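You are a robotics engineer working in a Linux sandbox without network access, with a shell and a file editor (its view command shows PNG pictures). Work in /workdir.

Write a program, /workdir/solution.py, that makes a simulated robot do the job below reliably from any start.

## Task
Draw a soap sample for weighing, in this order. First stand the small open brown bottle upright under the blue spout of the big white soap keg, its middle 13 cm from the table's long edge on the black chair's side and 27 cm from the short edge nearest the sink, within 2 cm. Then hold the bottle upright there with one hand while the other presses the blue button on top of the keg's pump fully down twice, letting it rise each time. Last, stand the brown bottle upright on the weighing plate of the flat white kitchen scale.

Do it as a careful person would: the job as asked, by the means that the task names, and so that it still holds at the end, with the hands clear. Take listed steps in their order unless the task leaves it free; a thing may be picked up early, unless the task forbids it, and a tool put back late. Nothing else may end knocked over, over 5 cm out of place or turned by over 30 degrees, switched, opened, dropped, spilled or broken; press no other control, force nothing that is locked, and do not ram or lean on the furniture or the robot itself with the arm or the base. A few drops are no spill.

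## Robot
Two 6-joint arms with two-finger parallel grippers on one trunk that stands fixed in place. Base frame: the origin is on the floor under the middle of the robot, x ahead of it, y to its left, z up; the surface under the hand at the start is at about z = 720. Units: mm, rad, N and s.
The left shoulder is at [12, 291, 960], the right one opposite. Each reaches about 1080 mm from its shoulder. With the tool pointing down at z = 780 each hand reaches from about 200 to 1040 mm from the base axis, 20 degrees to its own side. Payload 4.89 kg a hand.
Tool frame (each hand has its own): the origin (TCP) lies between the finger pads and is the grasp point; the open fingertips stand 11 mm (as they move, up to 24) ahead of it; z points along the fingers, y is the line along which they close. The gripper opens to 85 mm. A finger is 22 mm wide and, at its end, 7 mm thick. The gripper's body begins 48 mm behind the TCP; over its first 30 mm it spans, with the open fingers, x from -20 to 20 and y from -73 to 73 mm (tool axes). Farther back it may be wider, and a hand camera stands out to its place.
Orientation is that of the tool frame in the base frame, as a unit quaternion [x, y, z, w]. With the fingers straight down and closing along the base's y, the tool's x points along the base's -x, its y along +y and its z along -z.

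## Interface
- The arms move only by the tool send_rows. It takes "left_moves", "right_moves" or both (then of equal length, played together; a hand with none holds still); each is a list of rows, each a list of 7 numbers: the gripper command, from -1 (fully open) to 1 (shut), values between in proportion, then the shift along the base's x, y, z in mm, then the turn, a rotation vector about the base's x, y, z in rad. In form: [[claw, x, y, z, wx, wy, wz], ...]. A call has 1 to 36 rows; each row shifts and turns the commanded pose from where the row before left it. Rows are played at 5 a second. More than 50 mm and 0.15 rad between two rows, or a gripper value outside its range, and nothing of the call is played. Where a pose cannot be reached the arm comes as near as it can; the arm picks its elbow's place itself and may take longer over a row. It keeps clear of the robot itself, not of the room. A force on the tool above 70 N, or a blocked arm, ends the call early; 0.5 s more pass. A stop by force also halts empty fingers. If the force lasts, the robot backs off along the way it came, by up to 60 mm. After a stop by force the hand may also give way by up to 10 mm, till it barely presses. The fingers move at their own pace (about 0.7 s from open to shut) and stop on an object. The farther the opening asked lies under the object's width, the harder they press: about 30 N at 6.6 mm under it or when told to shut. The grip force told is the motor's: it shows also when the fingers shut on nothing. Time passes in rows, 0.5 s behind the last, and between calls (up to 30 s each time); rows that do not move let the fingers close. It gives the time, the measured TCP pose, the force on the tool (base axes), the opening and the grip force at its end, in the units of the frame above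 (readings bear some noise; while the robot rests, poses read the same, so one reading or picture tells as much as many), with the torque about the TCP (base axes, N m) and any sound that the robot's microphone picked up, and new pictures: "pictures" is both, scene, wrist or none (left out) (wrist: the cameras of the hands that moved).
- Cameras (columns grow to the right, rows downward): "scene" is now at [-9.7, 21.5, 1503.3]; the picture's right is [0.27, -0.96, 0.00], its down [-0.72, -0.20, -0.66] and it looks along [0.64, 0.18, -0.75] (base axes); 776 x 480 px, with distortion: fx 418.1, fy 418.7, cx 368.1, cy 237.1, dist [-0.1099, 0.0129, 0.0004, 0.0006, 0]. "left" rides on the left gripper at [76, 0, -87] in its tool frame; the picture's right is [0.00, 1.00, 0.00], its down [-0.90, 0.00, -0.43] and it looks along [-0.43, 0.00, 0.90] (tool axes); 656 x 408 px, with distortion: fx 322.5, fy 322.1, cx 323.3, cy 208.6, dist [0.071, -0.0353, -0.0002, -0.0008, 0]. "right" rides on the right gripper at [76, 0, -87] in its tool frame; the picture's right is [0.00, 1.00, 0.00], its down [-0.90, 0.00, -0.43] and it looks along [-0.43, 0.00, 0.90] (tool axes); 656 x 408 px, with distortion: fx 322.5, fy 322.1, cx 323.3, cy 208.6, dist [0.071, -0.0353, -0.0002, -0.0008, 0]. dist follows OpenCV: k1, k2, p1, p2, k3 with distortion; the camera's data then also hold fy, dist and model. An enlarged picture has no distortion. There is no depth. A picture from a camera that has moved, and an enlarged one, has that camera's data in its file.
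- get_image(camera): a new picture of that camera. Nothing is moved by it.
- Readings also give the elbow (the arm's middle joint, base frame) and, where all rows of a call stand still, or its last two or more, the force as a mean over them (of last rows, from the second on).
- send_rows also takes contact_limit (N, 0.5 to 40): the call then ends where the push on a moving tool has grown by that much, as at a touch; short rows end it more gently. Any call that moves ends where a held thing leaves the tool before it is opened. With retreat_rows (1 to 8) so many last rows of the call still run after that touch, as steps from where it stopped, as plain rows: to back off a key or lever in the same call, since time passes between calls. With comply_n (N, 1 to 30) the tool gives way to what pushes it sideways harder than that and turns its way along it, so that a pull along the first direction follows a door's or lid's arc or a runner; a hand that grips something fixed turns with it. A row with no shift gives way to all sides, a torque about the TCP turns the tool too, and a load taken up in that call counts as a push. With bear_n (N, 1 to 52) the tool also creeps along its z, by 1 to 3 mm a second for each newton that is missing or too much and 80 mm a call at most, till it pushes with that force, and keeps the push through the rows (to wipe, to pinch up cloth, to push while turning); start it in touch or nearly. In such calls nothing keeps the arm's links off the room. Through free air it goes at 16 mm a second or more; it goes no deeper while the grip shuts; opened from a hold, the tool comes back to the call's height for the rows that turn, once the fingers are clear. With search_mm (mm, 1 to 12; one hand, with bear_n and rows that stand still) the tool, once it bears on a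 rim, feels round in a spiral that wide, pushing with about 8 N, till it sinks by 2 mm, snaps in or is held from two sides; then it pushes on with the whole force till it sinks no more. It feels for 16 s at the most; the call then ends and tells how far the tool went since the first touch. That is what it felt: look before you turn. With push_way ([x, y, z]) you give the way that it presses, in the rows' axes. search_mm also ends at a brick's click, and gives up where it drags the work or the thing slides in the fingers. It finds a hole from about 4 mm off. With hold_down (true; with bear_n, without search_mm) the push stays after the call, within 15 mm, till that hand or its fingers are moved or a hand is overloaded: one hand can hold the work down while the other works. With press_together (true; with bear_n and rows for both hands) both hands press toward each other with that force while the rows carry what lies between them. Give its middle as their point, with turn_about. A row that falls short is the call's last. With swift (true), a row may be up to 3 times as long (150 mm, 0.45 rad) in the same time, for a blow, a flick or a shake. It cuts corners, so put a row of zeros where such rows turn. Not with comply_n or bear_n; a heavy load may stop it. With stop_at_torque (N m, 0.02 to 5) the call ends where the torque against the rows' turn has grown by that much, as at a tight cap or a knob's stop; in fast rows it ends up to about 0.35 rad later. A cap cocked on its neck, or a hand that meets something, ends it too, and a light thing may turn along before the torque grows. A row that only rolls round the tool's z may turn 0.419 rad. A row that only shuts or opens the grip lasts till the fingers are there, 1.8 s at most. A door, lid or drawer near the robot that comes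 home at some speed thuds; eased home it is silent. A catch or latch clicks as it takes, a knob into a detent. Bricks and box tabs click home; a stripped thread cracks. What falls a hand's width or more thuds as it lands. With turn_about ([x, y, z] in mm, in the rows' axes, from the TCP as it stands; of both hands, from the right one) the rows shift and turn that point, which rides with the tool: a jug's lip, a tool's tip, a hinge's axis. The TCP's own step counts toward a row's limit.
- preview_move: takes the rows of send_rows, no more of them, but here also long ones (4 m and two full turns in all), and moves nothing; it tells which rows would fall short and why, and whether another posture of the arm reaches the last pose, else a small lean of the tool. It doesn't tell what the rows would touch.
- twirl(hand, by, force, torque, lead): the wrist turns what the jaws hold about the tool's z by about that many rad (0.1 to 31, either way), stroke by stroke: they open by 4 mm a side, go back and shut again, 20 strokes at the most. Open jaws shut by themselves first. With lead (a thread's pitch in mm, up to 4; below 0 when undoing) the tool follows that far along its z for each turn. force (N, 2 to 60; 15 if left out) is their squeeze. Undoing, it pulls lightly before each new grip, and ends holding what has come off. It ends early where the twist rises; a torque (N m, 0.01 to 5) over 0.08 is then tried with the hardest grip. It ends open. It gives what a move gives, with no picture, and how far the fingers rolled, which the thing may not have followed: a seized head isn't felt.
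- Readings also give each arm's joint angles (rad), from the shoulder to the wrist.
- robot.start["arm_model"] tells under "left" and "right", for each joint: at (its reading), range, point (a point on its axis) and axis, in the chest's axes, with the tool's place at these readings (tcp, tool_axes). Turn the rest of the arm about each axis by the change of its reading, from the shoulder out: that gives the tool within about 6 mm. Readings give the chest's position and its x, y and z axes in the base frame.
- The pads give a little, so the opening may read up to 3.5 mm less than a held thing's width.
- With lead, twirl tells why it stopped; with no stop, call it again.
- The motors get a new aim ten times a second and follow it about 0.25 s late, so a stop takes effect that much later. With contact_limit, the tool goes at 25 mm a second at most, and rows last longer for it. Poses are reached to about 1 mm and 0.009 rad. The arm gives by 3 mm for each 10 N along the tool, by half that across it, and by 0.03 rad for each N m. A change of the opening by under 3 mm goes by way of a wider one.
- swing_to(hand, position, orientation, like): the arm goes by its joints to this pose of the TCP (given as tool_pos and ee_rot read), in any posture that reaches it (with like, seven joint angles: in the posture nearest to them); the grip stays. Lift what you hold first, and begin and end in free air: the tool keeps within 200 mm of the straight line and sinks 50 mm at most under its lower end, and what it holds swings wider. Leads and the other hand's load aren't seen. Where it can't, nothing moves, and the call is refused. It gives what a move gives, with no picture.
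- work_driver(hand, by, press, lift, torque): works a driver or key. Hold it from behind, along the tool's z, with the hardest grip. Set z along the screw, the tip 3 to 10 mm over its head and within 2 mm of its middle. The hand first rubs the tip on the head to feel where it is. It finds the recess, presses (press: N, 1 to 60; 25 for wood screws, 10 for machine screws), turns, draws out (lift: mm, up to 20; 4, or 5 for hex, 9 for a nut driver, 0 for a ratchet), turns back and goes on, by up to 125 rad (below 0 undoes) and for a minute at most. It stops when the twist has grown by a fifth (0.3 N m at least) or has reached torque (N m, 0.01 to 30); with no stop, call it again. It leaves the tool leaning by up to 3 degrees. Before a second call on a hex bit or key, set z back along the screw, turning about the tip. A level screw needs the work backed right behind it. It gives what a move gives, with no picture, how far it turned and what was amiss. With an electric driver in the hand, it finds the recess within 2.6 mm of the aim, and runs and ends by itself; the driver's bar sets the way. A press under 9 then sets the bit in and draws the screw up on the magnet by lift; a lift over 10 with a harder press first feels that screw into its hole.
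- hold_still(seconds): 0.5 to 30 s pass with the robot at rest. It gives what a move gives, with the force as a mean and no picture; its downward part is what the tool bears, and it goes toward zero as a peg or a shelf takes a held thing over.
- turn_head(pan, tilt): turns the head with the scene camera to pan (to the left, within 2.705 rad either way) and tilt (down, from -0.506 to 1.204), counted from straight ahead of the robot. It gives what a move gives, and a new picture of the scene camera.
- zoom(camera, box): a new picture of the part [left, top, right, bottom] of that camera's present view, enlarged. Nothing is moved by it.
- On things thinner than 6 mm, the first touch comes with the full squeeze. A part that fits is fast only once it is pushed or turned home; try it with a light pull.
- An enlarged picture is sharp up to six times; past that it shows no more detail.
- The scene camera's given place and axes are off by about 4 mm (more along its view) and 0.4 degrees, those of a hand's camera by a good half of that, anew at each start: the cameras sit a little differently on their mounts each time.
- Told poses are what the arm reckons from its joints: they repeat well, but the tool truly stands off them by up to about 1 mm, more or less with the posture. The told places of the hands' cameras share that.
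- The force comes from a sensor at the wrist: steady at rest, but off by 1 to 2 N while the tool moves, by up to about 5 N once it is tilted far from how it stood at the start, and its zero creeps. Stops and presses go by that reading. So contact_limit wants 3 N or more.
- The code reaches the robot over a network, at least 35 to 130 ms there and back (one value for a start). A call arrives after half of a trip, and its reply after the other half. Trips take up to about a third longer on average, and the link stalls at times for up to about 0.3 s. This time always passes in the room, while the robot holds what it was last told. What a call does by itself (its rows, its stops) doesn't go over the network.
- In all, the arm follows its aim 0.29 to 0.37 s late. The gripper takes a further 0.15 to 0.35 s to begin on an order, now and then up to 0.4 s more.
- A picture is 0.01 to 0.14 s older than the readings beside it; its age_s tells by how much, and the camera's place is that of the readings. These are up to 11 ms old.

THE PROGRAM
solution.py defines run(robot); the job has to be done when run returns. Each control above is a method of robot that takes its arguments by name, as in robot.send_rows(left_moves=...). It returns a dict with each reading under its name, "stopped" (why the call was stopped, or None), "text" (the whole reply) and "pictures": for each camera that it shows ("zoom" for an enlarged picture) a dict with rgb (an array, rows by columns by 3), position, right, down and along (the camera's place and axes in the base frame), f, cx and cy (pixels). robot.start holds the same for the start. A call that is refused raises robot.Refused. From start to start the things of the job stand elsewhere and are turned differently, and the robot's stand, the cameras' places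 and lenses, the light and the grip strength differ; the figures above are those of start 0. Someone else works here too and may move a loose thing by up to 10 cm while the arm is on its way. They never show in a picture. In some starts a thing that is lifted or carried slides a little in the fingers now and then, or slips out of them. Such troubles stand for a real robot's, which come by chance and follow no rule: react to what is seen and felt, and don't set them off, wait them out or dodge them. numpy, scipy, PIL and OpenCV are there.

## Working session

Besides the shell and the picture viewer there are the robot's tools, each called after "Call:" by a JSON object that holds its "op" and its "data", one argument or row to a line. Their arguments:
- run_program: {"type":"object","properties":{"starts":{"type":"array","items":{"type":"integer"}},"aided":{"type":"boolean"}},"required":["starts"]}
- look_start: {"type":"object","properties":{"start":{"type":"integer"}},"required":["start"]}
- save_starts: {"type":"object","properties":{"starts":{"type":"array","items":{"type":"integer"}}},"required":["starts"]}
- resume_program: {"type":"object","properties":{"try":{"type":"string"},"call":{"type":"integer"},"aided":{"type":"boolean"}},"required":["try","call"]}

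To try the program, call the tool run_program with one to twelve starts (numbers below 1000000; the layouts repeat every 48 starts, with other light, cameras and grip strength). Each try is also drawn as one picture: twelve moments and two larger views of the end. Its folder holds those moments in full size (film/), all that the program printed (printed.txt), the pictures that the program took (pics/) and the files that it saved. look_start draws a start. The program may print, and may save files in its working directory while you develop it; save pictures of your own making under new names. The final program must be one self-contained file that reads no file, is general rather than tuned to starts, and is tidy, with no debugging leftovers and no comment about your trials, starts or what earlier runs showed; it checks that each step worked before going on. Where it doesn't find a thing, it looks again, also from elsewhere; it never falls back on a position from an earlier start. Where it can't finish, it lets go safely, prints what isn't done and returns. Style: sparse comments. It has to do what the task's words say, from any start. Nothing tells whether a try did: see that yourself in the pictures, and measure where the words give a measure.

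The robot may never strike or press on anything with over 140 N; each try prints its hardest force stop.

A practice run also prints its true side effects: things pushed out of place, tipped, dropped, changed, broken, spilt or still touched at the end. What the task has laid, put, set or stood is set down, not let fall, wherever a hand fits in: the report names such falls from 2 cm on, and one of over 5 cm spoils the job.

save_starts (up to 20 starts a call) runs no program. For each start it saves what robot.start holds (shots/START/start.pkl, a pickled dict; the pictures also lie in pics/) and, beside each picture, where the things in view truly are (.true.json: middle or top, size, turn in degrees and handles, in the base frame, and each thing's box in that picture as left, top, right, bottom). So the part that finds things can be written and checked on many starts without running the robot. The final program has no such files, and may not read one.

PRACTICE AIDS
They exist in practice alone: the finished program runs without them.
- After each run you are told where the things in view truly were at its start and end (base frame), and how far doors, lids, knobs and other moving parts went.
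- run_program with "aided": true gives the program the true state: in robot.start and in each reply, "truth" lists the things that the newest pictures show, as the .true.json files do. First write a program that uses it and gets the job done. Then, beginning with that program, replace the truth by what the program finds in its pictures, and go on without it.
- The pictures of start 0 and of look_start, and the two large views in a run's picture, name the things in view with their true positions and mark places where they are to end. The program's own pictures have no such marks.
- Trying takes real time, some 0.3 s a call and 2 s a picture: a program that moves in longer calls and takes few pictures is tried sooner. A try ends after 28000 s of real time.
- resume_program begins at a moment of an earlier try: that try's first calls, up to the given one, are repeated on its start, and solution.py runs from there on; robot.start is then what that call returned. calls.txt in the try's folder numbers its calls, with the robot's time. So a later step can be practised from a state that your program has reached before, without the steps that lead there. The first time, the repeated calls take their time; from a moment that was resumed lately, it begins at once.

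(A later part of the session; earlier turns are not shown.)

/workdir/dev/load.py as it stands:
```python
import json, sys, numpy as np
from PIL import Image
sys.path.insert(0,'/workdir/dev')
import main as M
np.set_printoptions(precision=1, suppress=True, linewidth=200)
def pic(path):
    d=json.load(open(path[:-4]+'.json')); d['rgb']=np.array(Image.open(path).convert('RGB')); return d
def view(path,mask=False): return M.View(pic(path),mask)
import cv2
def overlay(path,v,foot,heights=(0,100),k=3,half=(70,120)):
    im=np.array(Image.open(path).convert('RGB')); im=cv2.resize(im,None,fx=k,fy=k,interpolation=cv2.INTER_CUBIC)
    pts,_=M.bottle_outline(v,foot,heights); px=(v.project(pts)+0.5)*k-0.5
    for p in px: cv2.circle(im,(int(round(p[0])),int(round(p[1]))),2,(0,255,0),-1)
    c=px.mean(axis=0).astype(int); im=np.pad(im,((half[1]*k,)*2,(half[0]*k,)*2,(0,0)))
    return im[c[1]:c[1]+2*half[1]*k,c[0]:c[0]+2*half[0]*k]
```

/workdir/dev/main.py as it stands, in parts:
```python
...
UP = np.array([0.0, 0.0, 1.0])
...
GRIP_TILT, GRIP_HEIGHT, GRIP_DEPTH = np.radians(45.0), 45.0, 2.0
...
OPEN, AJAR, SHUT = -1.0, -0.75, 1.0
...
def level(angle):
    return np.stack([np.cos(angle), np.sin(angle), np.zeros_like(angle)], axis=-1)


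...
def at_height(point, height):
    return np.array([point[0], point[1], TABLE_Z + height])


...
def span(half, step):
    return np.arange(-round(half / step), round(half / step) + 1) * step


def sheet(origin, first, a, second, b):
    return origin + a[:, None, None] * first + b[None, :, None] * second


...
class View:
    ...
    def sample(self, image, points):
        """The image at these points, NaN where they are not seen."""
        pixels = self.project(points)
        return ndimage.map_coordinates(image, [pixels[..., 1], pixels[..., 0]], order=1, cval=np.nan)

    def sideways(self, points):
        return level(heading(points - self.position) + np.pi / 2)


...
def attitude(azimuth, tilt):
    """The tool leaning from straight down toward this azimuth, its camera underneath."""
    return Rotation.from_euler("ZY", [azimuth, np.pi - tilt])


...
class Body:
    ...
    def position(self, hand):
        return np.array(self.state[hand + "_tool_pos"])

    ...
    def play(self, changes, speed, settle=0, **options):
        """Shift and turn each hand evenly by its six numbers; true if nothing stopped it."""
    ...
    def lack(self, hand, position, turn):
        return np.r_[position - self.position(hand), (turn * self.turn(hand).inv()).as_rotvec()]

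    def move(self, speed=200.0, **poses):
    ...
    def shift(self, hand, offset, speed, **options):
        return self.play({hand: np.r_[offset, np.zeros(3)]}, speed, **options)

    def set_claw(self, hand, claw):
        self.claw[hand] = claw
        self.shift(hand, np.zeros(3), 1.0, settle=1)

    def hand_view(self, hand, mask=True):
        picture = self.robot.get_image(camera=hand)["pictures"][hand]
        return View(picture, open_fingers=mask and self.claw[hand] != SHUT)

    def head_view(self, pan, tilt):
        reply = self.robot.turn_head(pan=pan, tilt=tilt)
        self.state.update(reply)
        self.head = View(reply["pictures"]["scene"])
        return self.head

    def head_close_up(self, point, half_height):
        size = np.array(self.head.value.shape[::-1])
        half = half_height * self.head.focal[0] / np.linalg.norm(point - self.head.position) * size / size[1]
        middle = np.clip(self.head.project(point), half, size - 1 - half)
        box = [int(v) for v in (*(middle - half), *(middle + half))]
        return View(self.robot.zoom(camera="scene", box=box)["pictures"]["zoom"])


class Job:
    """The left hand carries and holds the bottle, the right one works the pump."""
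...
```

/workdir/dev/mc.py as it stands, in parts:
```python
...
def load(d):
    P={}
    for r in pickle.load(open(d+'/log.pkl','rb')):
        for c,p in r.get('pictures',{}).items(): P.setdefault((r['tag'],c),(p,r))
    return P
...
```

View /workdir/runs/018_start29/pics/000_scene.png

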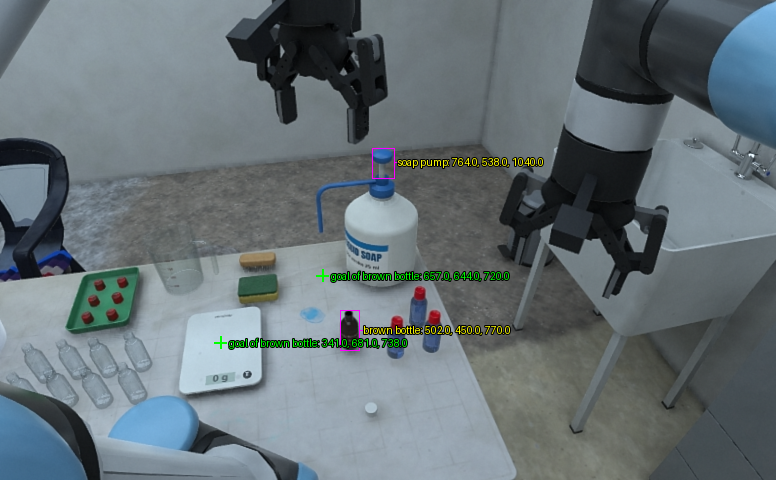

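View /workdir/shots/22/pics/000_scene.png

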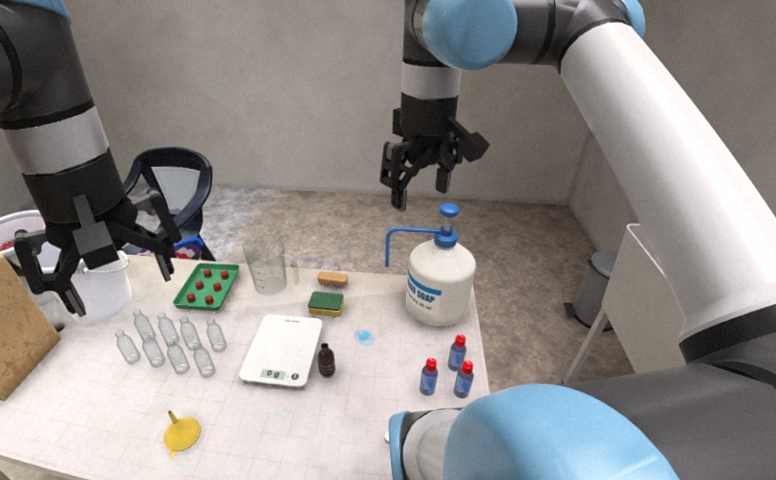

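```bash
cd /workdir && cat shots/22/pics/000_scene.true.json | python3 -c "
import json,sys
d=json.load(sys.stdin)
for t in (d if isinstance(d,list) else d.get('things',d)): print(t)
"; python3 -c "
import pickle,numpy as np
s=pickle.load(open('shots/22/start.pkl','rb'))
print([k for k in s])
print(s['arm_model'])
print(s['text'])
"
```

```text
{'name': 'brown bottle', 'centre': [508.0, -346.0, 770.0], 'size': [40.0, 40.0, 100.0], 'yaw': -29.0, 'tilt': 0, 'foot_top_z': [720.0, 820.0], 'box': [317, 343, 336, 378]}
{'name': 'filling spot', 'top': [608.0, -622.0, 720.0], 'size': [60.0, 60.0], 'yaw': 135.0}
{'name': 'soap pump', 'centre': [502.0, -728.0, 1040.0], 'handles': [[502.0, -728.0, 1055.0]], 'moves': 'slides', 'axis': [0.0, 0.0, -1.0], 'now': -0.0, 'shut_open': [0.0, 40.0], 'box': [440, 203, 459, 230]}
{'name': 'kitchen scale pan', 'top': [646.0, -306.0, 738.0], 'size': [146.0, 140.0], 'yaw': -135.0}
{'name': 'bottle cap', 'centre': [318.0, -502.0, 817.0], 'size': [26.0, 26.0, 20.0], 'yaw': 135.0, 'tilt': 0, 'foot_top_z': [807.0, 827.0], 'box': [425, 357, 437, 372]}
['stopped', 'text', 't', 'left_tool_pos', 'left_ee_rot', 'left_ft_force', 'left_wrist_torque', 'left_gripper_width', 'left_grip_force', 'left_joint angles', 'left_elbow', 'right_tool_pos', 'right_ee_rot', 'right_ft_force', 'right_wrist_torque', 'right_gripper_width', 'right_grip_force', 'right_joint angles', 'right_elbow', 'chest position', 'chest axes', 'head pan, tilt', 'pictures', 'arm_model']
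{'left': {'at': [0.70913, 0.16947, 0.0, 1.09676, 1.26571, 1.57115, 0.71105], 'range': [[-2.96706, 2.96706], [-1.65806, 1.95477], [0.0, 0.0], [0.03491, 2.86234], [-1.15192, 4.76475], [-2.96706, 2.96706], [-3.05433, 3.05433]], 'point': [[60.0, 420.0, 0.0], [-29.9, 315.3, 0.0], [-29.9, 315.3, 0.0], [109.9, 368.0, 418.9], [393.7, 124.5, 536.5], [311.0, 28.1, 536.5], [386.8, -36.9, 436.4]], 'axis': [[0.0, 0.0, -1.0], [0.6512, 0.7589, 0.0], [0.0, 0.0, 0.0], [0.6512, 0.7589, 0.0], [-0.6512, -0.7589, 0.0], [0.7589, -0.6512, -0.0006], [0.0003, -0.0006, 1.0]], 'slides': [False, False, False, False, False, False, False], 'tcp': [386.8, -36.9, 294.4], 'tool_axes': [[-1.0, -0.0019, 0.0003], [-0.0019, 1.0, 0.0006], [-0.0003, 0.0006, -1.0]]}, 'right': {'at': [-0.59027, -0.51766, 0.0, 1.66173, 1.14511, 1.57132, -0.5887], 'range': [[-2.96706, 2.96706], [-1.65806, 1.95477], [0.0, 0.0], [0.03491, 2.86234], [-1.15192, 4.76475], [-2.96706, 2.96706], [-3.05433, 3.05433]], 'point': [[60.0, -420.0, 0.0], [136.8, -305.3, 0.0], [136.8, -305.3, 0.0], [-110.8, -297.2, 369.3], [185.7, -495.8, 531.5], [256.3, -390.2, 531.5], [339.5, -446.0, 431.6]], 'axis': [[0.0, 0.0, 1.0], [0.5565, 0.8308, 0.0], [0.0, 0.0, 0.0], [0.5565, 0.8308, 0.0], [-0.5565, -0.8308, 0.0], [-0.8308, 0.5565, -0.0011], [0.0006, -0.001, -1.0]], 'slides': [False, False, False, False, False, False, False], 'tcp': [339.6, -446.1, 289.6], 'tool_axes': [[-1.0, 0.0015, -0.0006], [0.0015, 1.0, -0.001], [0.0006, -0.001, -1.0]]}}
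t: 0.0
left_tool_pos: [386.7, -36.8, 1254.3]
left_ee_rot: [-0.001, 1.0, 0.0, 0.0]
left_ft_force: [0.0, 0.0, 0.0]
left_wrist_torque: [0.0, 0.0, 0.0]
left_gripper_width: 85.1
left_grip_force: 0.2
left_joint angles: [0.709, 0.169, 0.0, 1.096, 1.265, 1.571, 0.71]
left_elbow: [110.2, 367.9, 1379.0]
right_tool_pos: [339.6, -446.3, 1249.7]
right_ee_rot: [0.001, 1.0, -0.001, 0.0]
right_ft_force: [0.0, 0.0, 0.0]
right_wrist_torque: [0.0, 0.0, 0.0]
right_gripper_width: 85.1
right_grip_force: 0.1
right_joint angles: [-0.59, -0.518, 0.0, 1.662, 1.145, 1.571, -0.588]
right_elbow: [-110.9, -297.1, 1328.9]
chest position: [-0.0, -0.1, 959.9]
chest axes: [[1.0, 0.0, 0.0], [0.0, 1.0, 0.0], [0.0, 0.0, 1.0]]
head pan, tilt: [-0.682, 0.593]
```

```bash
cd /workdir && cat > dev/probe.py <<'EOF'


def run(robot):
    job = Job(robot); b = job.body
    K = np.array([764., 538, 720])
    down = attitude(0, 0)
    b.move(left=(at_height([430, 380], 530), down), right=(at_height([430, -380], 530), down))
    turn = attitude(np.radians(88), np.radians(60))
    c = K + 240 * UP
    b.move(left=(c - turn.apply([0, 0, 170]) + 60 * UP, turn))
    print(b.state["left_joint angles"])
    b.move(left=(c - turn.apply([0, 0, 130]), turn))
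    b.hand_view("left")
    turn2 = attitude(np.radians(60), np.radians(65))
    b.move(left=(c - turn2.apply([0, 0, 130]) - 20 * UP, turn2))
    b.hand_view("left")
    b.head_view(0.6, 0.7)
    b.head_close_up(c, 130)
    b.move(left=(c - turn2.apply([0, 0, 170]) + 60 * UP, turn2))
EOF
cat dev/main.py dev/probe.py > solution.py
```

```text
(no output)
```

Call:
{"op": "run_program", "data": {
  "starts": [29],
  "aided": true
}}

```text
start 29: the program crashed; ended at 12 s after 6 calls; force stops 0; side effects: none; picture: runs/019_start29/film.png
truly, at the start (base frame, mm): brown bottle middle [502.0, 450.0, 770.0], turned -14.0 degrees; filling spot top [657.0, 644.0, 720.0], turned -135.0 degrees; soap pump middle [764.0, 538.0, 1040.0], slid to -0.0 (shut 0.0, open 40.0); kitchen scale pan top [341.0, 681.0, 738.0], turned -45.0 degrees
truly, at the end (base frame, mm): brown bottle middle [502.0, 450.0, 770.0], turned -14.0 degrees; soap pump middle [764.0, 538.0, 1040.0], slid to -0.0 (shut 0.0, open 40.0); kitchen scale pan top [341.0, 681.0, 738.0], turned -45.0 degrees; soap keg middle [740.0, 561.0, 855.0], turned -135.0 degrees; bottle cap middle [640.0, 357.0, 817.0], turned -135.0 degrees; bottle cap middle [594.0, 297.0, 817.0], turned -135.0 degrees; small soap bottle middle [640.0, 357.0, 772.0], turned -135.0 degrees; bottle cap middle [537.0, 354.0, 817.0], turned -135.0 degrees; small soap bottle middle [594.0, 297.0, 772.0], turned -135.0 degrees; small soap bottle middle [537.0, 354.0, 772.0], turned -135.0 degrees
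truly, parts that move: soap pump slides from 0 (shut) to 40 (open) mm: -0 at the start, -0 to -0 on the way, -0 at the end
[0.148, 0.585, 0.0, 1.166, 1.559, 2.608, 1.792]
Traceback (most recent call last):
  File "solution.py", line 907, in run
    b.move(left=(c - turn2.apply([0, 0, 130]) - 20 * UP, turn2))
    ~~~~~~^^^^^^^^^^^^^^^^^^^^^^^^^^^^^^^^^^^^^^^^^^^^^^^^^^^^^^
  File "solution.py", line 526, in move
    raise Unfinished(self.state["stopped"] or "a pose is out of reach")
<run_path>.Unfinished: a pose is out of reach
```

```bash
cd /workdir && cp dev/main.py solution.py; cat runs/019_start29/calls.txt | cut -c1-300; ls runs/019_start29/pics; python3 - <<'EOF'
from PIL import Image
import glob
f=sorted(glob.glob('/workdir/runs/019_start29/pics/*left.png'))[-1]
im=Image.open(f); im=im.resize((im.width*2,im.height*2),Image.BICUBIC); im.save('/workdir/pics/collar.png')
EOF
```

```text
1 3.4 s send_rows
2 7.7 s send_rows
3 9.2 s send_rows
4 9.3 s get_image
5 10.5 s send_rows
6 12.4 s send_rows
000_left.json
000_left.png
000_right.json
000_right.png
000_scene.json
000_scene.png
005_left.json
005_left.png
```

View /workdir/pics/collar.png

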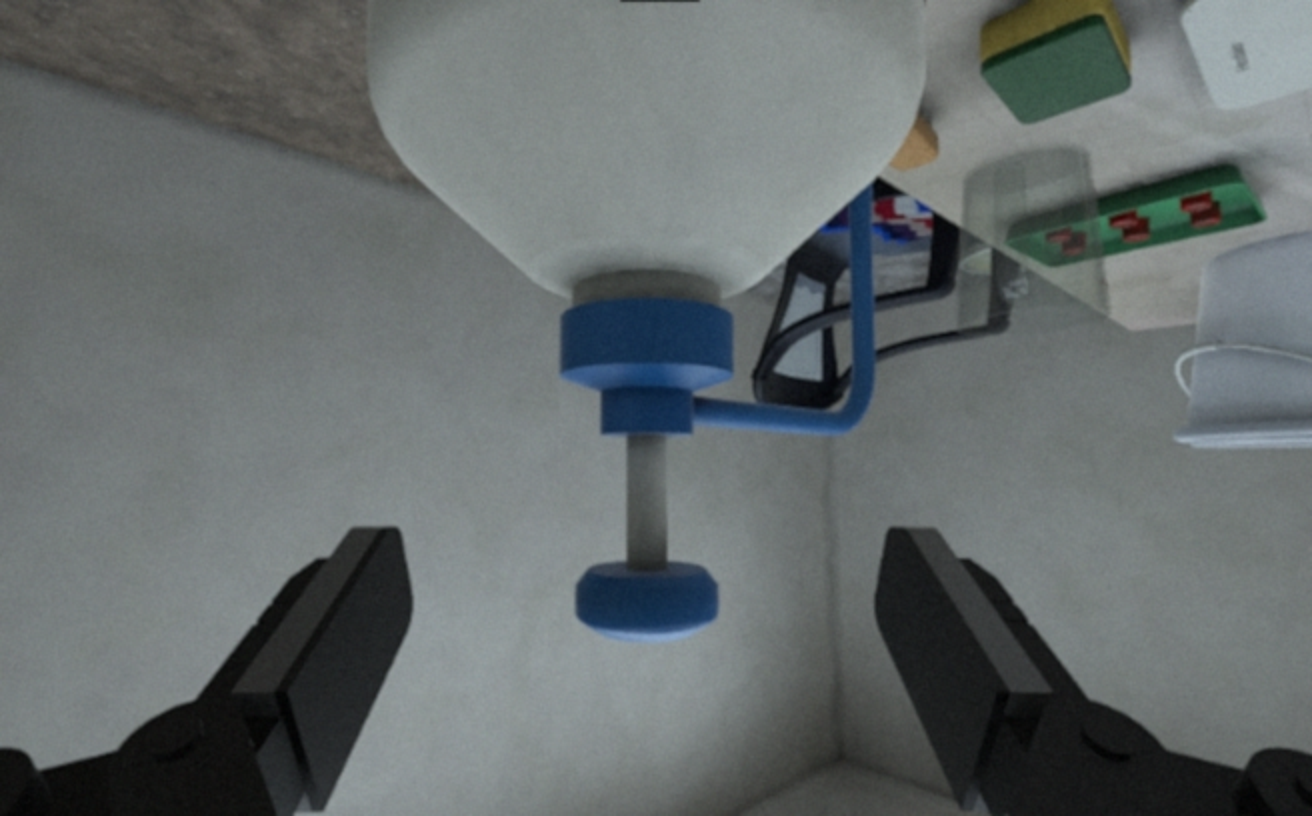

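View /workdir/runs/019_start29/film.png

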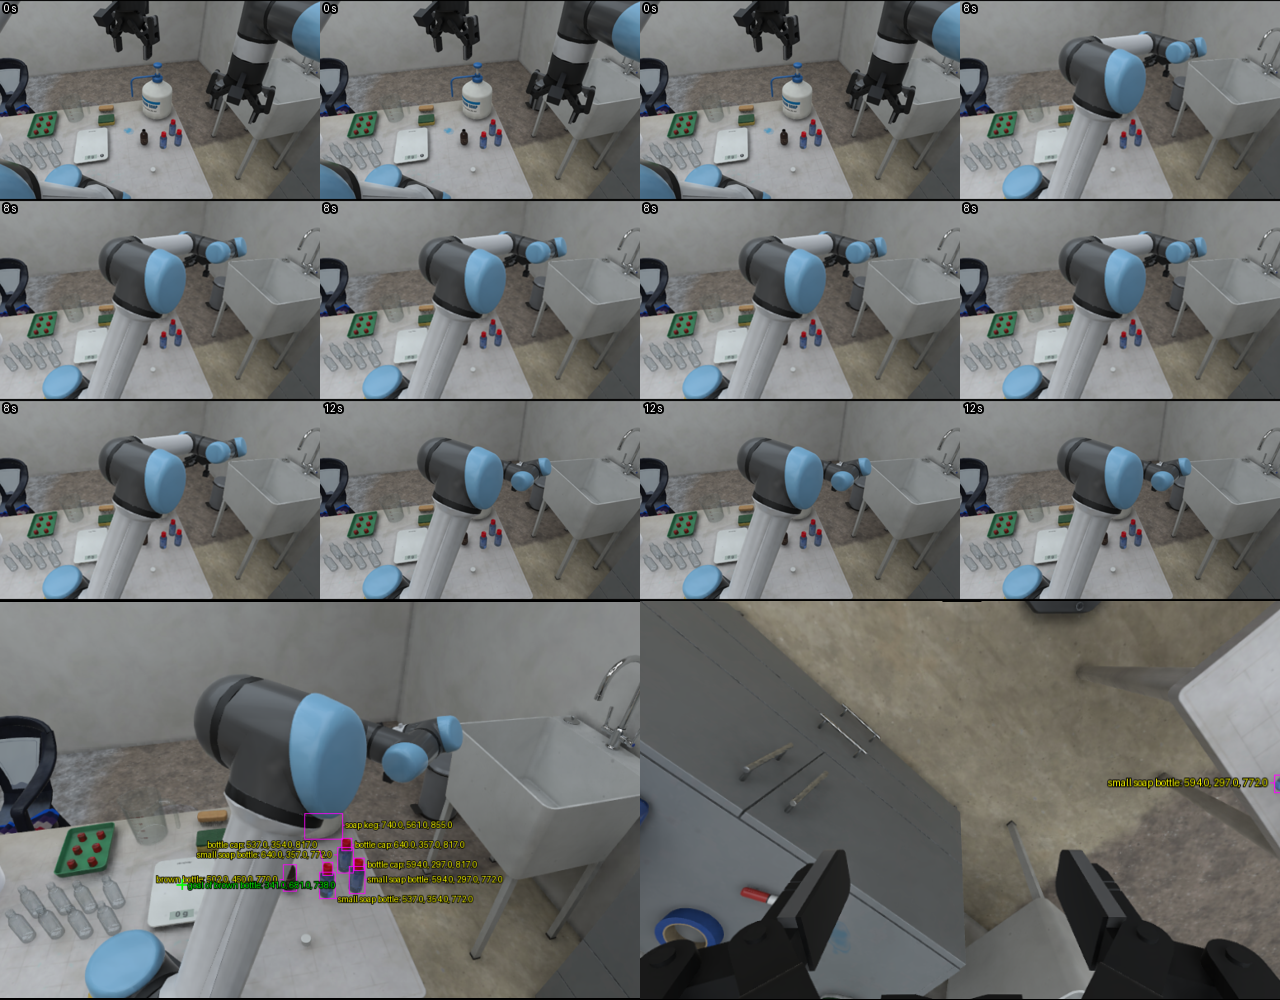

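```bash
cd /workdir && python3 - <<'EOF'
import sys; sys.path.insert(0,'dev')
from load import *
v=view('runs/019_start29/pics/005_left.png')
K=np.array([764.,538,720])
side=v.sideways(K)
hs=np.arange(350,130,-0.25); xs=M.span(100,0.25)
g=M.sheet(K,M.UP,hs,side,xs)
im=np.stack([np.nan_to_num(v.sample(v.rgb[...,c],g)) for c in range(3)],-1)
im=np.clip(im*200,0,255).astype(np.uint8).copy()
for h in range(140,350,10):
    r=int((350-h)*4); cv2.line(im,(0,r),(30,r),(255,0,0),1); cv2.putText(im,str(h),(32,r+4),0,0.4,(255,0,0))
    for x in range(-100,101,10): cv2.circle(im,(int((x+100)*4),r),1,(255,0,0),-1)
Image.fromarray(im).save('pics/collar2.png'); print(v.position)
EOF
cat > dev/probe.py <<'EOF'


def run(robot):
    print(robot.start["text"])
    job = Job(robot); b = job.body
    K = np.array([764., 538, 720])
    c = K + 240 * UP
    for az, tilt in ((60, 65), (60, 60), (35, 60), (90, 70), (35, 70)):
        turn2 = attitude(np.radians(az), np.radians(tilt))
        l = b.lack("left", c - turn2.apply([0, 0, 130]) - 20 * UP, turn2)
        print(az, tilt, l, robot.preview_move(left_moves=[[-1, *l.tolist()]]))
EOF
cat dev/main.py dev/probe.py > solution.py
```

```text
[ 757.1  312.6 1002.9]
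```

Call:
{"op": "resume_program", "data": {
  "try": "019_start29",
  "call": 6,
  "aided": true
}}

```text
start 29: the program ran to its end; ended at 13 s after 5 calls; force stops 0; side effects: none; picture: runs/020_start29/film.png
truly, at the start (base frame, mm): brown bottle middle [502.0, 450.0, 770.0], turned -14.0 degrees; filling spot top [657.0, 644.0, 720.0], turned -135.0 degrees; soap pump middle [764.0, 538.0, 1040.0], slid to -0.0 (shut 0.0, open 40.0); kitchen scale pan top [341.0, 681.0, 738.0], turned -45.0 degrees
truly, at the end (base frame, mm): brown bottle middle [502.0, 450.0, 770.0], turned -14.0 degrees; filling spot top [657.0, 644.0, 720.0], turned -135.0 degrees; soap pump middle [764.0, 538.0, 1040.0], slid to -0.0 (shut 0.0, open 40.0); kitchen scale pan top [341.0, 681.0, 738.0], turned -45.0 degrees; soap keg middle [740.0, 561.0, 855.0], turned -135.0 degrees; bottle cap middle [640.0, 357.0, 817.0], turned -135.0 degrees; bottle cap middle [594.0, 297.0, 817.0], turned -135.0 degrees; small soap bottle middle [640.0, 357.0, 772.0], turned -135.0 degrees; bottle cap middle [537.0, 354.0, 817.0], turned -135.0 degrees; small soap bottle middle [594.0, 297.0, 772.0], turned -135.0 degrees; small soap bottle middle [537.0, 354.0, 772.0], turned -135.0 degrees
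truly, parts that move: soap pump slides from 0 (shut) to 40 (open) mm: -0 at the start, -0 to -0 on the way, -0 at the end
oot_top_z': [720.0, 825.0]}, {'name': 'bottle cap', 'centre': [537.0, 354.0, 817.0], 'size': [26.0, 26.0, 20.0], 'yaw': -135.0, 'tilt': 0, 'foot_top_z': [807.0, 827.0]}, {'name': 'small soap bottle', 'centre': [594.0, 297.0, 772.0], 'size': [38.0, 38.0, 105.0], 'yaw': -135.0, 'tilt': 0, 'foot_top_z': [720.0, 825.0]}, {'name': 'small soap bottle', 'centre': [537.0, 354.0, 772.0], 'size': [38.0, 38.0, 105.0], 'yaw': -135.0, 'tilt': 0, 'foot_top_z': [720.0, 825.0]}], 'pictures': {}}
35 70 [-8.74676471e+01  4.06318792e+01 -3.56373814e+01  1.43821655e-01
 -8.32440840e-02 -8.48708873e-01] {'stopped': None, 'text': "left hand would fall short: row 1 (row 1: the arm would meet the robot's body; short by 103.0 mm and 0.855 rad; another posture of the arm reaches the last pose)", 'left hand would fall short': "row 1 (row 1: the arm would meet the robot's body; short by 103.0 mm and 0.855 rad; another posture of the arm reaches the last pose)", 'truth': [{'name': 'brown bottle', 'centre': [502.0, 450.0, 770.0], 'size': [40.0, 40.0, 100.0], 'yaw': -14.0, 'tilt': 0, 'foot_top_z': [720.0, 820.0]}, {'name': 'filling spot', 'top': [657.0, 644.0, 720.0], 'size': [60.0, 60.0], 'yaw': -135.0}, {'name': 'soap pump', 'centre': [764.0, 538.0, 1040.0], 'handles': [[764.0, 538.0, 1055.0]], 'moves': 'slides', 'axis': [0.0, 0.0, -1.0], 'now': -0.0, 'shut_open': [0.0, 40.0]}, {'name': 'kitchen scale pan', 'top': [341.0, 681.0, 738.0], 'size': [146.0, 140.0], 'yaw': -45.0}, {'name': 'soap keg', 'centre': [740.0, 561.0, 855.0], 'size': [180.0, 247.0, 270.0], 'yaw': -135.0, 'tilt': 0, 'foot_top_z': [720.0, 990.0]}, {'name': 'bottle cap', 'centre': [640.0, 357.0, 817.0], 'size':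 [26.0, 26.0, 20.0], 'yaw': -135.0, 'tilt': 0, 'foot_top_z': [807.0, 827.0]}, {'name': 'bottle cap', 'centre': [594.0, 297.0, 817.0], 'size': [26.0, 26.0, 20.0], 'yaw': -135.0, 'tilt': 0, 'foot_top_z': [807.0, 827.0]}, {'name': 'small soap bottle', 'centre': [640.0, 357.0, 772.0], 'size': [38.0, 38.0, 105.0], 'yaw': -135.0, 'tilt': 0, 'foot_top_z': [720.0, 825.0]}, {'name': 'bottle cap', 'centre': [537.0, 354.0, 817.0], 'size': [26.0, 26.0, 20.0], 'yaw': -135.0, 'tilt': 0, 'foot_top_z': [807.0, 827.0]}, {'name': 'small soap bottle', 'centre': [594.0, 297.0, 772.0], 'size': [38.0, 38.0, 105.0], 'yaw': -135.0, 'tilt': 0, 'foot_top_z': [720.0, 825.0]}, {'name': 'small soap bottle', 'centre': [537.0, 354.0, 772.0], 'size': [38.0, 38.0, 105.0], 'yaw': -135.0, 'tilt': 0, 'foot_top_z': [720.0, 825.0]}], 'pictures': {}}
```

View /workdir/pics/collar2.png

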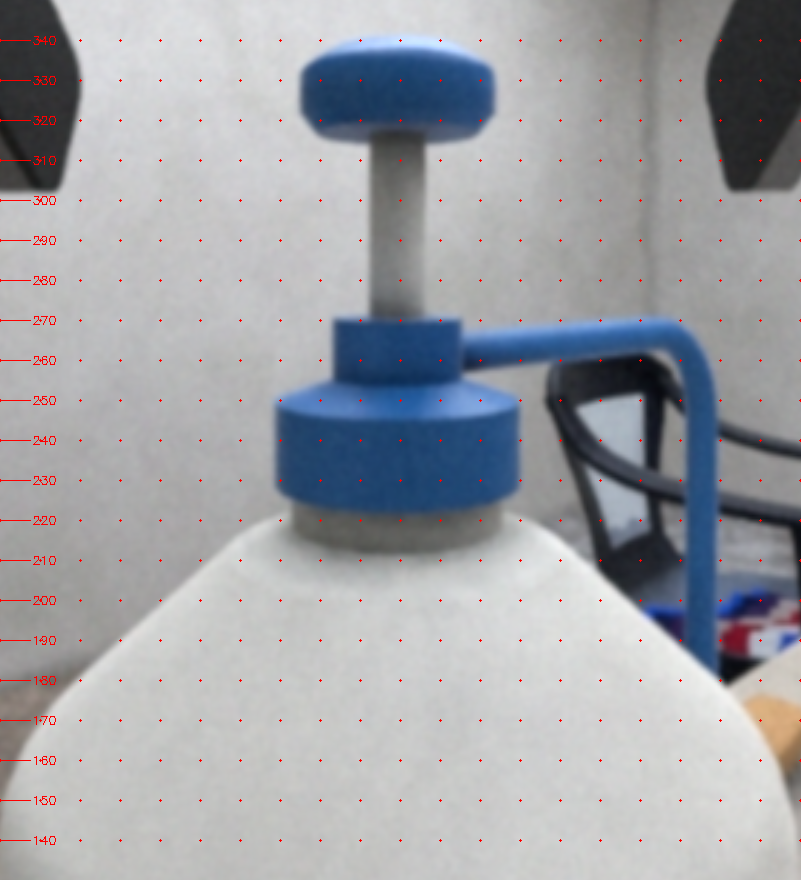

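```bash
cd /workdir && grep -o "^[0-9]* [0-9]* \[\|'text': \"[^\"]*\"\|'text': '[^']*'" runs/020_start29/printed.txt | cut -c1-250; cat > dev/probe.py <<'EOF'


def run(robot):
    job = Job(robot); b = job.body
    K = np.array([764., 538, 720])
    turn = attitude(np.radians(88), np.radians(58))
    c = K + 243 * UP
    def show(tag):
        s = b.state
        print(tag, s["left_tool_pos"], s["left_ft_force"], s["left_wrist_torque"], s["left_gripper_width"], s["left_grip_force"], s["stopped"],
              [(t["centre"], t.get("yaw"), t.get("tilt")) for t in s.get("truth", []) if t["name"] in ("soap keg", "soap pump")])
    b.move(100., left=(c - turn.apply([0, 0, 60]), turn)); show("near")
    b.play({"left": b.lack("left", c - turn.apply([0, 0, 2]), turn)}, 25., settle=2, contact_limit=8.); show("in")
    b.hand_view("left")
    b.set_claw("left", SHUT); show("shut")
    for k in range(10):
        b.shift("left", 2.5 * UP, 10., settle=2); show("up")
    b.hand_view("left")
EOF
cat dev/main.py dev/probe.py > solution.py
```

```text
60 65 [
'text': "left hand would fall short: row 1 (row 1: the arm would meet the robot's body; short by 53.0 mm and 0.419 rad; another posture of the arm reaches the last pose)"
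60 60 [
'text': "left hand would fall short: row 1 (row 1: the arm would meet the robot's body; short by 48.0 mm and 0.419 rad; another posture of the arm reaches the last pose)"
35 60 [
'text': "left hand would fall short: row 1 (row 1: the arm would meet the robot's body; short by 93.0 mm and 0.855 rad; another posture of the arm reaches the last pose)"
90 70 [
'text': "left hand would fall short: row 1 (row 1: the arm would meet the robot's body; short by 36.0 mm and 0.192 rad; another posture of the arm reaches the last pose)"
35 70 [
'text': "left hand would fall short: row 1 (row 1: the arm would meet the robot's body; short by 103.0 mm and 0.855 rad; another posture of the arm reaches the last pose)"
```

Call:
{"op": "resume_program", "data": {
  "try": "019_start29",
  "call": 4,
  "aided": true
}}

```text
start 29: the program ran to its end; ended at 33 s after 15 calls; force stops 0; side effects: soap keg is still touched; picture: runs/021_start29/film.png
truly, at the start (base frame, mm): brown bottle middle [502.0, 450.0, 770.0], turned -14.0 degrees; filling spot top [657.0, 644.0, 720.0], turned -135.0 degrees; soap pump middle [764.0, 538.0, 1040.0], slid to -0.0 (shut 0.0, open 40.0); kitchen scale pan top [341.0, 681.0, 738.0], turned -45.0 degrees
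truly, at the end (base frame, mm): brown bottle middle [502.0, 450.0, 770.0], turned -14.0 degrees; soap pump middle [765.0, 540.0, 1050.0], slid to -0.0 (shut 0.0, open 40.0); kitchen scale pan top [341.0, 681.0, 738.0], turned -45.0 degrees; soap keg middle [742.0, 564.0, 865.0], turned -136.0 degrees; bottle cap middle [640.0, 357.0, 817.0], turned -135.0 degrees; small soap bottle middle [640.0, 357.0, 772.0], turned -135.0 degrees; bottle cap middle [537.0, 354.0, 817.0], turned -135.0 degrees; bottle cap middle [594.0, 297.0, 817.0], turned -135.0 degrees; small soap bottle middle [537.0, 354.0, 772.0], turned -135.0 degrees; small soap bottle middle [594.0, 297.0, 772.0], turned -135.0 degrees; nail brush middle [580.0, 806.0, 737.0], turned -50.0 degrees; sponge middle [505.0, 732.0, 736.0]
truly, parts that move: soap pump slides from 0 (shut) to 40 (open) mm: -0 at the start, -0 to -0 on the way, -0 at the end
near [762.4, 486.4, 995.8] [3.0, -2.4, 2.9] [-0.17, 0.21, 0.4] 85.1 0.0 None [([764.0, 538.0, 1040.0], None, None), ([740.0, 561.0, 855.0], -135.0, 0)]
in [763.3, 537.4, 964.1] [3.3, -1.7, 3.1] [-0.24, 0.23, 0.45] 85.1 0.1 None [([764.0, 538.0, 1040.0], None, None), ([740.0, 561.0, 855.0], -135.0, 0)]
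shut [763.3, 537.9, 964.1] [-3.0, -4.0, 4.0] [-0.29, 0.37, 1.13] 59.2 41.4 None [([763.0, 538.0, 1040.0], None, None), ([740.0, 562.0, 855.0], -135.0, 0)]
up [763.4, 537.8, 964.1] [3.1, 1.7, -3.7] [-0.14, -0.16, -0.23] 59.2 41.6 None [([763.0, 538.0, 1040.0], None, None), ([740.0, 562.0, 855.0], -135.0, 0)]
up [763.5, 538.2, 964.1] [2.1, -3.1, -8.6] [-0.43, 0.92, 1.04] 59.2 41.4 None [([764.0, 538.0, 1040.0], None, None), ([740.0, 562.0, 855.0], -136.0, 0)]
up [763.5, 538.4, 964.2] [2.0, -0.5, -23.4] [-0.42, 0.39, 0.7] 59.2 40.4 None [([764.0, 539.0, 1040.0], None, None), ([741.0, 562.0, 855.0], -136.0, 0)]
up [764.0, 539.0, 964.1] [0.2, -4.6, -29.2] [-0.46, 0.16, 0.39] 59.2 41.2 None [([764.0, 539.0, 1040.0], None, None), ([741.0, 563.0, 855.0], -136.0, 0)]
up [764.2, 539.5, 964.2] [3.3, -3.1, -38.3] [-0.12, 0.21, 0.42] 59.2 40.9 None [([764.0, 540.0, 1040.0], None, None), ([741.0, 564.0, 855.0], -136.0, 0)]
up [764.6, 539.7, 964.4] [2.8, -2.0, -42.2] [-0.16, 0.18, 0.37] 59.2 41.1 None [([765.0, 540.0, 1040.0], None, None), ([741.0, 564.0, 855.0], -136.0, 0)]
up [764.4, 539.8, 967.2] [3.0, -2.4, -42.5] [-0.16, 0.18, 0.4] 59.2 41.4 None [([765.0, 540.0, 1043.0], None, None), ([741.0, 564.0, 858.0], -136.0, 0)]
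up [765.2, 540.0, 969.4] [2.9, -1.6, -42.5] [-0.21, 0.18, 0.39] 59.2 41.4 None [([765.0, 540.0, 1045.0], None, None), ([742.0, 564.0, 860.0], -136.0, 0)]
up [765.0, 539.9, 972.1] [3.1, -1.6, -42.6] [-0.21, 0.19, 0.4] 59.2 40.8 None [([765.0, 540.0, 1047.0], None, None), ([742.0, 564.0, 863.0], -136.0, 0)]
up [764.9, 540.1, 974.4] [2.7, -2.1, -42.5] [-0.19, 0.17, 0.37] 59.2 41.3 None [([765.0, 540.0, 1050.0], None, None), ([742.0, 564.0, 865.0], -136.0, 0)]
```

```bash
cd /workdir && cat > dev/probe.py <<'EOF'


def run(robot):
    import re
    job = Job(robot); b = job.body
    down = attitude(0, 0)
    b.move(left=(at_height([550, 500], 430), down), right=(at_height([430, -380], 530), down))
    arm = job.arms["left"]
    out = open("map.txt", "w", buffering=1)
    print(arm.offset, arm.link, arm.tool_length, file=out)
    plane = np.radians(30.)
    def rows(poses):
        p, t = b.position("left"), b.turn("left"); r = []
        for q, u in poses:
            r.append([-1.0, *(q - p).tolist(), *(u * t.inv()).as_rotvec().tolist()]); p, t = q, u
        return r
    def pose(rho, h, rel, tilt):
        turn = attitude(plane + rel, tilt)
        w = at_height(arm.shoulder, h) + rho * level(plane) + arm.offset * level(plane + np.pi / 2)
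        return w + turn.apply([0, 0, arm.tool_length]), turn
    for h in (216., 390.):
        for rel in range(-180, 181, 15):
            r = np.radians(rel)
            rhos = list(range(600, 80, -20))
            poses = [pose(600, 500, r / 2, 0), pose(600, 500, r, 0), pose(600, 500, r, GRIP_TILT)] + [pose(x, h, r, GRIP_TILT) for x in rhos]
            t = robot.preview_move(left_moves=rows(poses))["text"]
            m = re.search(r"rows? (\d+)", t)
            k = int(m.group(1)) if m else None
            why = re.search(r"\(row \d+: ([^;]*)", t)
            print(h, rel, k, rhos[k - 4] if k and k > 3 else None, why and why.group(1), file=out)
    print(t)
EOF
cat dev/main.py dev/probe.py > solution.py
```

```text
(no output)
```

Call:
{"op": "run_program", "data": {
  "starts": [29],
  "aided": true
}}

```text
start 29: the program ran to its end; ended at 7 s after 51 calls; force stops 0; side effects: none; picture: runs/022_start29/film.png
truly, at the start (base frame, mm): brown bottle middle [502.0, 450.0, 770.0], turned -14.0 degrees; filling spot top [657.0, 644.0, 720.0], turned -135.0 degrees; soap pump middle [764.0, 538.0, 1040.0], slid to -0.0 (shut 0.0, open 40.0); kitchen scale pan top [341.0, 681.0, 738.0], turned -45.0 degrees
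truly, at the end (base frame, mm): brown bottle middle [502.0, 450.0, 770.0], turned -14.0 degrees; filling spot top [657.0, 644.0, 720.0], turned -135.0 degrees; soap pump middle [764.0, 538.0, 1040.0], slid to -0.0 (shut 0.0, open 40.0); kitchen scale pan top [341.0, 681.0, 738.0], turned -45.0 degrees; bottle cap middle [537.0, 354.0, 817.0], turned -135.0 degrees; bottle cap middle [640.0, 357.0, 817.0], turned -135.0 degrees; bottle cap middle [594.0, 297.0, 817.0], turned -135.0 degrees; soap keg middle [740.0, 561.0, 855.0], turned -135.0 degrees; small soap bottle middle [537.0, 354.0, 772.0], turned -135.0 degrees; small soap bottle middle [640.0, 357.0, 772.0], turned -135.0 degrees; small soap bottle middle [594.0, 297.0, 772.0], turned -135.0 degrees
truly, parts that move: soap pump slides from 0 (shut) to 40 (open) mm: -0 at the start, -0 to -0 on the way, -0 at the end
left hand would fall short: row 2, 3, 4, 5, 6, 7, 8, 9, 10, 11, 12, 13, 14, 15, 16, 17, 18, 19, 20, 21, 22, 23, 24, 25, 26, 27, 28, 29 (row 2: joint 6 at its end (1 is at the shoulder); short by 1.0 mm and 0.087 rad; no clear posture reaches the last pose from here)
```

```bash
cd /workdir && cp dev/main.py solution.py; cat $(ls -d runs/* | tail -1)/map.txt
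```

```text
-134.00737983839198 99.96435381941623 241.99888
216.0 -180 2 None joint 6 at its end (1 is at the shoulder)
216.0 -165 23 220 the arm would meet the robot's body
216.0 -150 24 200 the arm would meet the robot's body
216.0 -135 23 220 the arm would meet the robot's body
216.0 -120 23 220 the arm would meet the robot's body
216.0 -105 22 240 the arm would meet the robot's body
216.0 -90 22 240 the arm would meet the robot's body
216.0 -75 23 220 the arm would meet the robot's body
216.0 -60 23 220 the arm would meet the robot's body
216.0 -45 23 220 the arm would meet the robot's body
216.0 -30 23 220 the arm would meet the robot's body
216.0 -15 23 220 the arm would meet the robot's body
216.0 0 23 220 the arm would meet the robot's body
216.0 15 23 220 the arm would meet the robot's body
216.0 30 23 220 the arm would meet the robot's body
216.0 45 23 220 the arm would meet the robot's body
216.0 60 23 220 the arm would meet the robot's body
216.0 75 23 220 the arm would meet the robot's body
216.0 90 22 240 the arm would meet the robot's body
216.0 105 22 240 the arm would meet the robot's body
216.0 120 22 240 the arm would meet the robot's body
216.0 135 21 260 the arm would meet the robot's body
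216.0 150 22 240 the arm would meet the robot's body
216.0 165 21 260 the arm would meet the robot's body
216.0 180 2 None joint 6 at its end (1 is at the shoulder)
390.0 -180 2 None joint 6 at its end (1 is at the shoulder)
390.0 -165 21 260 the arm would meet the robot's body
390.0 -150 22 240 the arm would meet the robot's body
390.0 -135 23 220 the arm would meet the robot's body
390.0 -120 26 160 the arm would meet the robot's body
390.0 -105 29 100 the arm would meet the robot's body
390.0 -90 27 140 the arm would meet the robot's body
390.0 -75 25 180 the arm would meet the robot's body
390.0 -60 25 180 the arm would meet the robot's body
390.0 -45 25 180 the arm would meet the robot's body
390.0 -30 25 180 the arm would meet the robot's body
390.0 -15 25 180 the arm would meet the robot's body
390.0 0 25 180 the arm would meet the robot's body
390.0 15 25 180 the arm would meet the robot's body
390.0 30 25 180 the arm would meet the robot's body
390.0 45 25 180 the arm would meet the robot's body
390.0 60 25 180 the arm would meet the robot's body
390.0 75 25 180 the arm would meet the robot's body
390.0 90 27 140 the arm would meet the robot's body
390.0 105 25 180 the arm would meet the robot's body
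390.0 120 24 200 the arm would meet the robot's body
390.0 135 22 240 the arm would meet the robot's body
390.0 150 22 240 the arm would meet the robot's body
390.0 165 21 260 the arm would meet the robot's body
390.0 180 2 None joint 6 at its end (1 is at the shoulder)
```

```bash
cd /workdir && python3 - <<'EOF'
s=open('dev/probe.py').read()
i=s.index("    for h in (216.")
s=s[:i]+'''    for rho, h in ((700, 390), (600, 390), (450, 390), (300, 390), (600, 480), (300, 480)):
        for tilt in (48, 50, 52, 54, 56, 58):
            rels = list(range(0, 160, 5))
            poses = [pose(rho, 500, 0, 0)] + [pose(rho, h, np.radians(r), np.radians(tilt)) for r in rels]
            t = robot.preview_move(left_moves=rows(poses[1:]))["text"]
            m = re.search(r"rows? (\\d+)", t)
            print(rho, h, tilt, rels[int(m.group(1)) - 1] if m else t[:60], file=out)
'''
open('dev/probe.py','w').write(s)
EOF
cat dev/main.py dev/probe.py > solution.py
```

```text
(no output)
```

Call:
{"op": "run_program", "data": {
  "starts": [29],
  "aided": true
}}

```text
start 29: the program ran to its end; ended at 6 s after 37 calls; force stops 0; side effects: none; picture: runs/023_start29/film.png
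truly, at the start (base frame, mm): brown bottle middle [502.0, 450.0, 770.0], turned -14.0 degrees; filling spot top [657.0, 644.0, 720.0], turned -135.0 degrees; soap pump middle [764.0, 538.0, 1040.0], slid to -0.0 (shut 0.0, open 40.0); kitchen scale pan top [341.0, 681.0, 738.0], turned -45.0 degrees
truly, at the end (base frame, mm): brown bottle middle [502.0, 450.0, 770.0], turned -14.0 degrees; filling spot top [657.0, 644.0, 720.0], turned -135.0 degrees; soap pump middle [764.0, 538.0, 1040.0], slid to -0.0 (shut 0.0, open 40.0); kitchen scale pan top [341.0, 681.0, 738.0], turned -45.0 degrees; bottle cap middle [537.0, 354.0, 817.0], turned -135.0 degrees; bottle cap middle [640.0, 357.0, 817.0], turned -135.0 degrees; bottle cap middle [594.0, 297.0, 817.0], turned -135.0 degrees; soap keg middle [740.0, 561.0, 855.0], turned -135.0 degrees; small soap bottle middle [537.0, 354.0, 772.0], turned -135.0 degrees; small soap bottle middle [640.0, 357.0, 772.0], turned -135.0 degrees; small soap bottle middle [594.0, 297.0, 772.0], turned -135.0 degrees
truly, parts that move: soap pump slides from 0 (shut) to 40 (open) mm: -0 at the start, -0 to -0 on the way, -0 at the end
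```

```bash
cd /workdir && cp dev/main.py solution.py; cat $(ls -d runs/* | tail -1)/map.txt; python3 - <<'EOF'
import json,glob,numpy as np
for s in list(range(20))+[22]:
    d=[]
    for f in glob.glob(f'shots/{s}/pics/*.true.json'):
        x=json.load(open(f)); d+= x if isinstance(x,list) else x['things']
    n={t['name']:t for t in d}
    try:
        F=np.array(n['filling spot']['top']); B=np.array(n['brown bottle']['centre'])
        print(s,F[:2],(B-F)[:2],end='; ')
    except KeyError as e: print(s,'?',e,end='; ')
EOF
```

```text
-134.00737983839198 99.96435381941623 241.99888
700 390 48 every row is in reach
700 390 50 every row is in reach
700 390 52 every row is in reach
700 390 54 every row is in reach
700 390 56 every row is in reach
700 390 58 80
600 390 48 every row is in reach
600 390 50 every row is in reach
600 390 52 every row is in reach
600 390 54 every row is in reach
600 390 56 every row is in reach
600 390 58 80
450 390 48 every row is in reach
450 390 50 every row is in reach
450 390 52 every row is in reach
450 390 54 every row is in reach
450 390 56 every row is in reach
450 390 58 80
300 390 48 every row is in reach
300 390 50 every row is in reach
300 390 52 every row is in reach
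300 390 54 every row is in reach
300 390 56 every row is in reach
300 390 58 80
600 480 48 every row is in reach
600 480 50 every row is in reach
600 480 52 every row is in reach
600 480 54 every row is in reach
600 480 56 every row is in reach
600 480 58 80
300 480 48 every row is in reach
300 480 50 every row is in reach
300 480 52 every row is in reach
300 480 54 every row is in reach
300 480 56 every row is in reach
300 480 58 80
0 [820. -60.] [-37.  70.]; 1 [870. -10.] [-215.  -35.]; 2 [920. -10.] [-184.  -89.]; 3 [820. -10.] [-149.  -86.]; 4 [870. -60.] [-203.   71.]; 5 [870. -10.] [-302.   18.]; 6 [870. -60.] [-374.  146.]; 7 [920. -10.] [-143.  -18.]; 8 [820.  40.] [-224.   84.]; 9 [920. -60.] [-98.  49.]; 10 [820.  40.] [-381. -130.]; 11 [820.  40.] [-242.   37.]; 12 [820. -10.] [-325.  -20.]; 13 [870. -10.] [-316.  103.]; 14 [870. -10.] [-133.  -88.]; 15 [920.  40.] [-270.   15.]; 16 [870. -10.] [-390.  118.]; 17 [870. -10.] [-398.   90.]; 18 [870.  40.] [-253.   11.]; 19 [920. -10.] [-403.   47.]; 22 [ 608. -622.] [-100.  276.]; 
```

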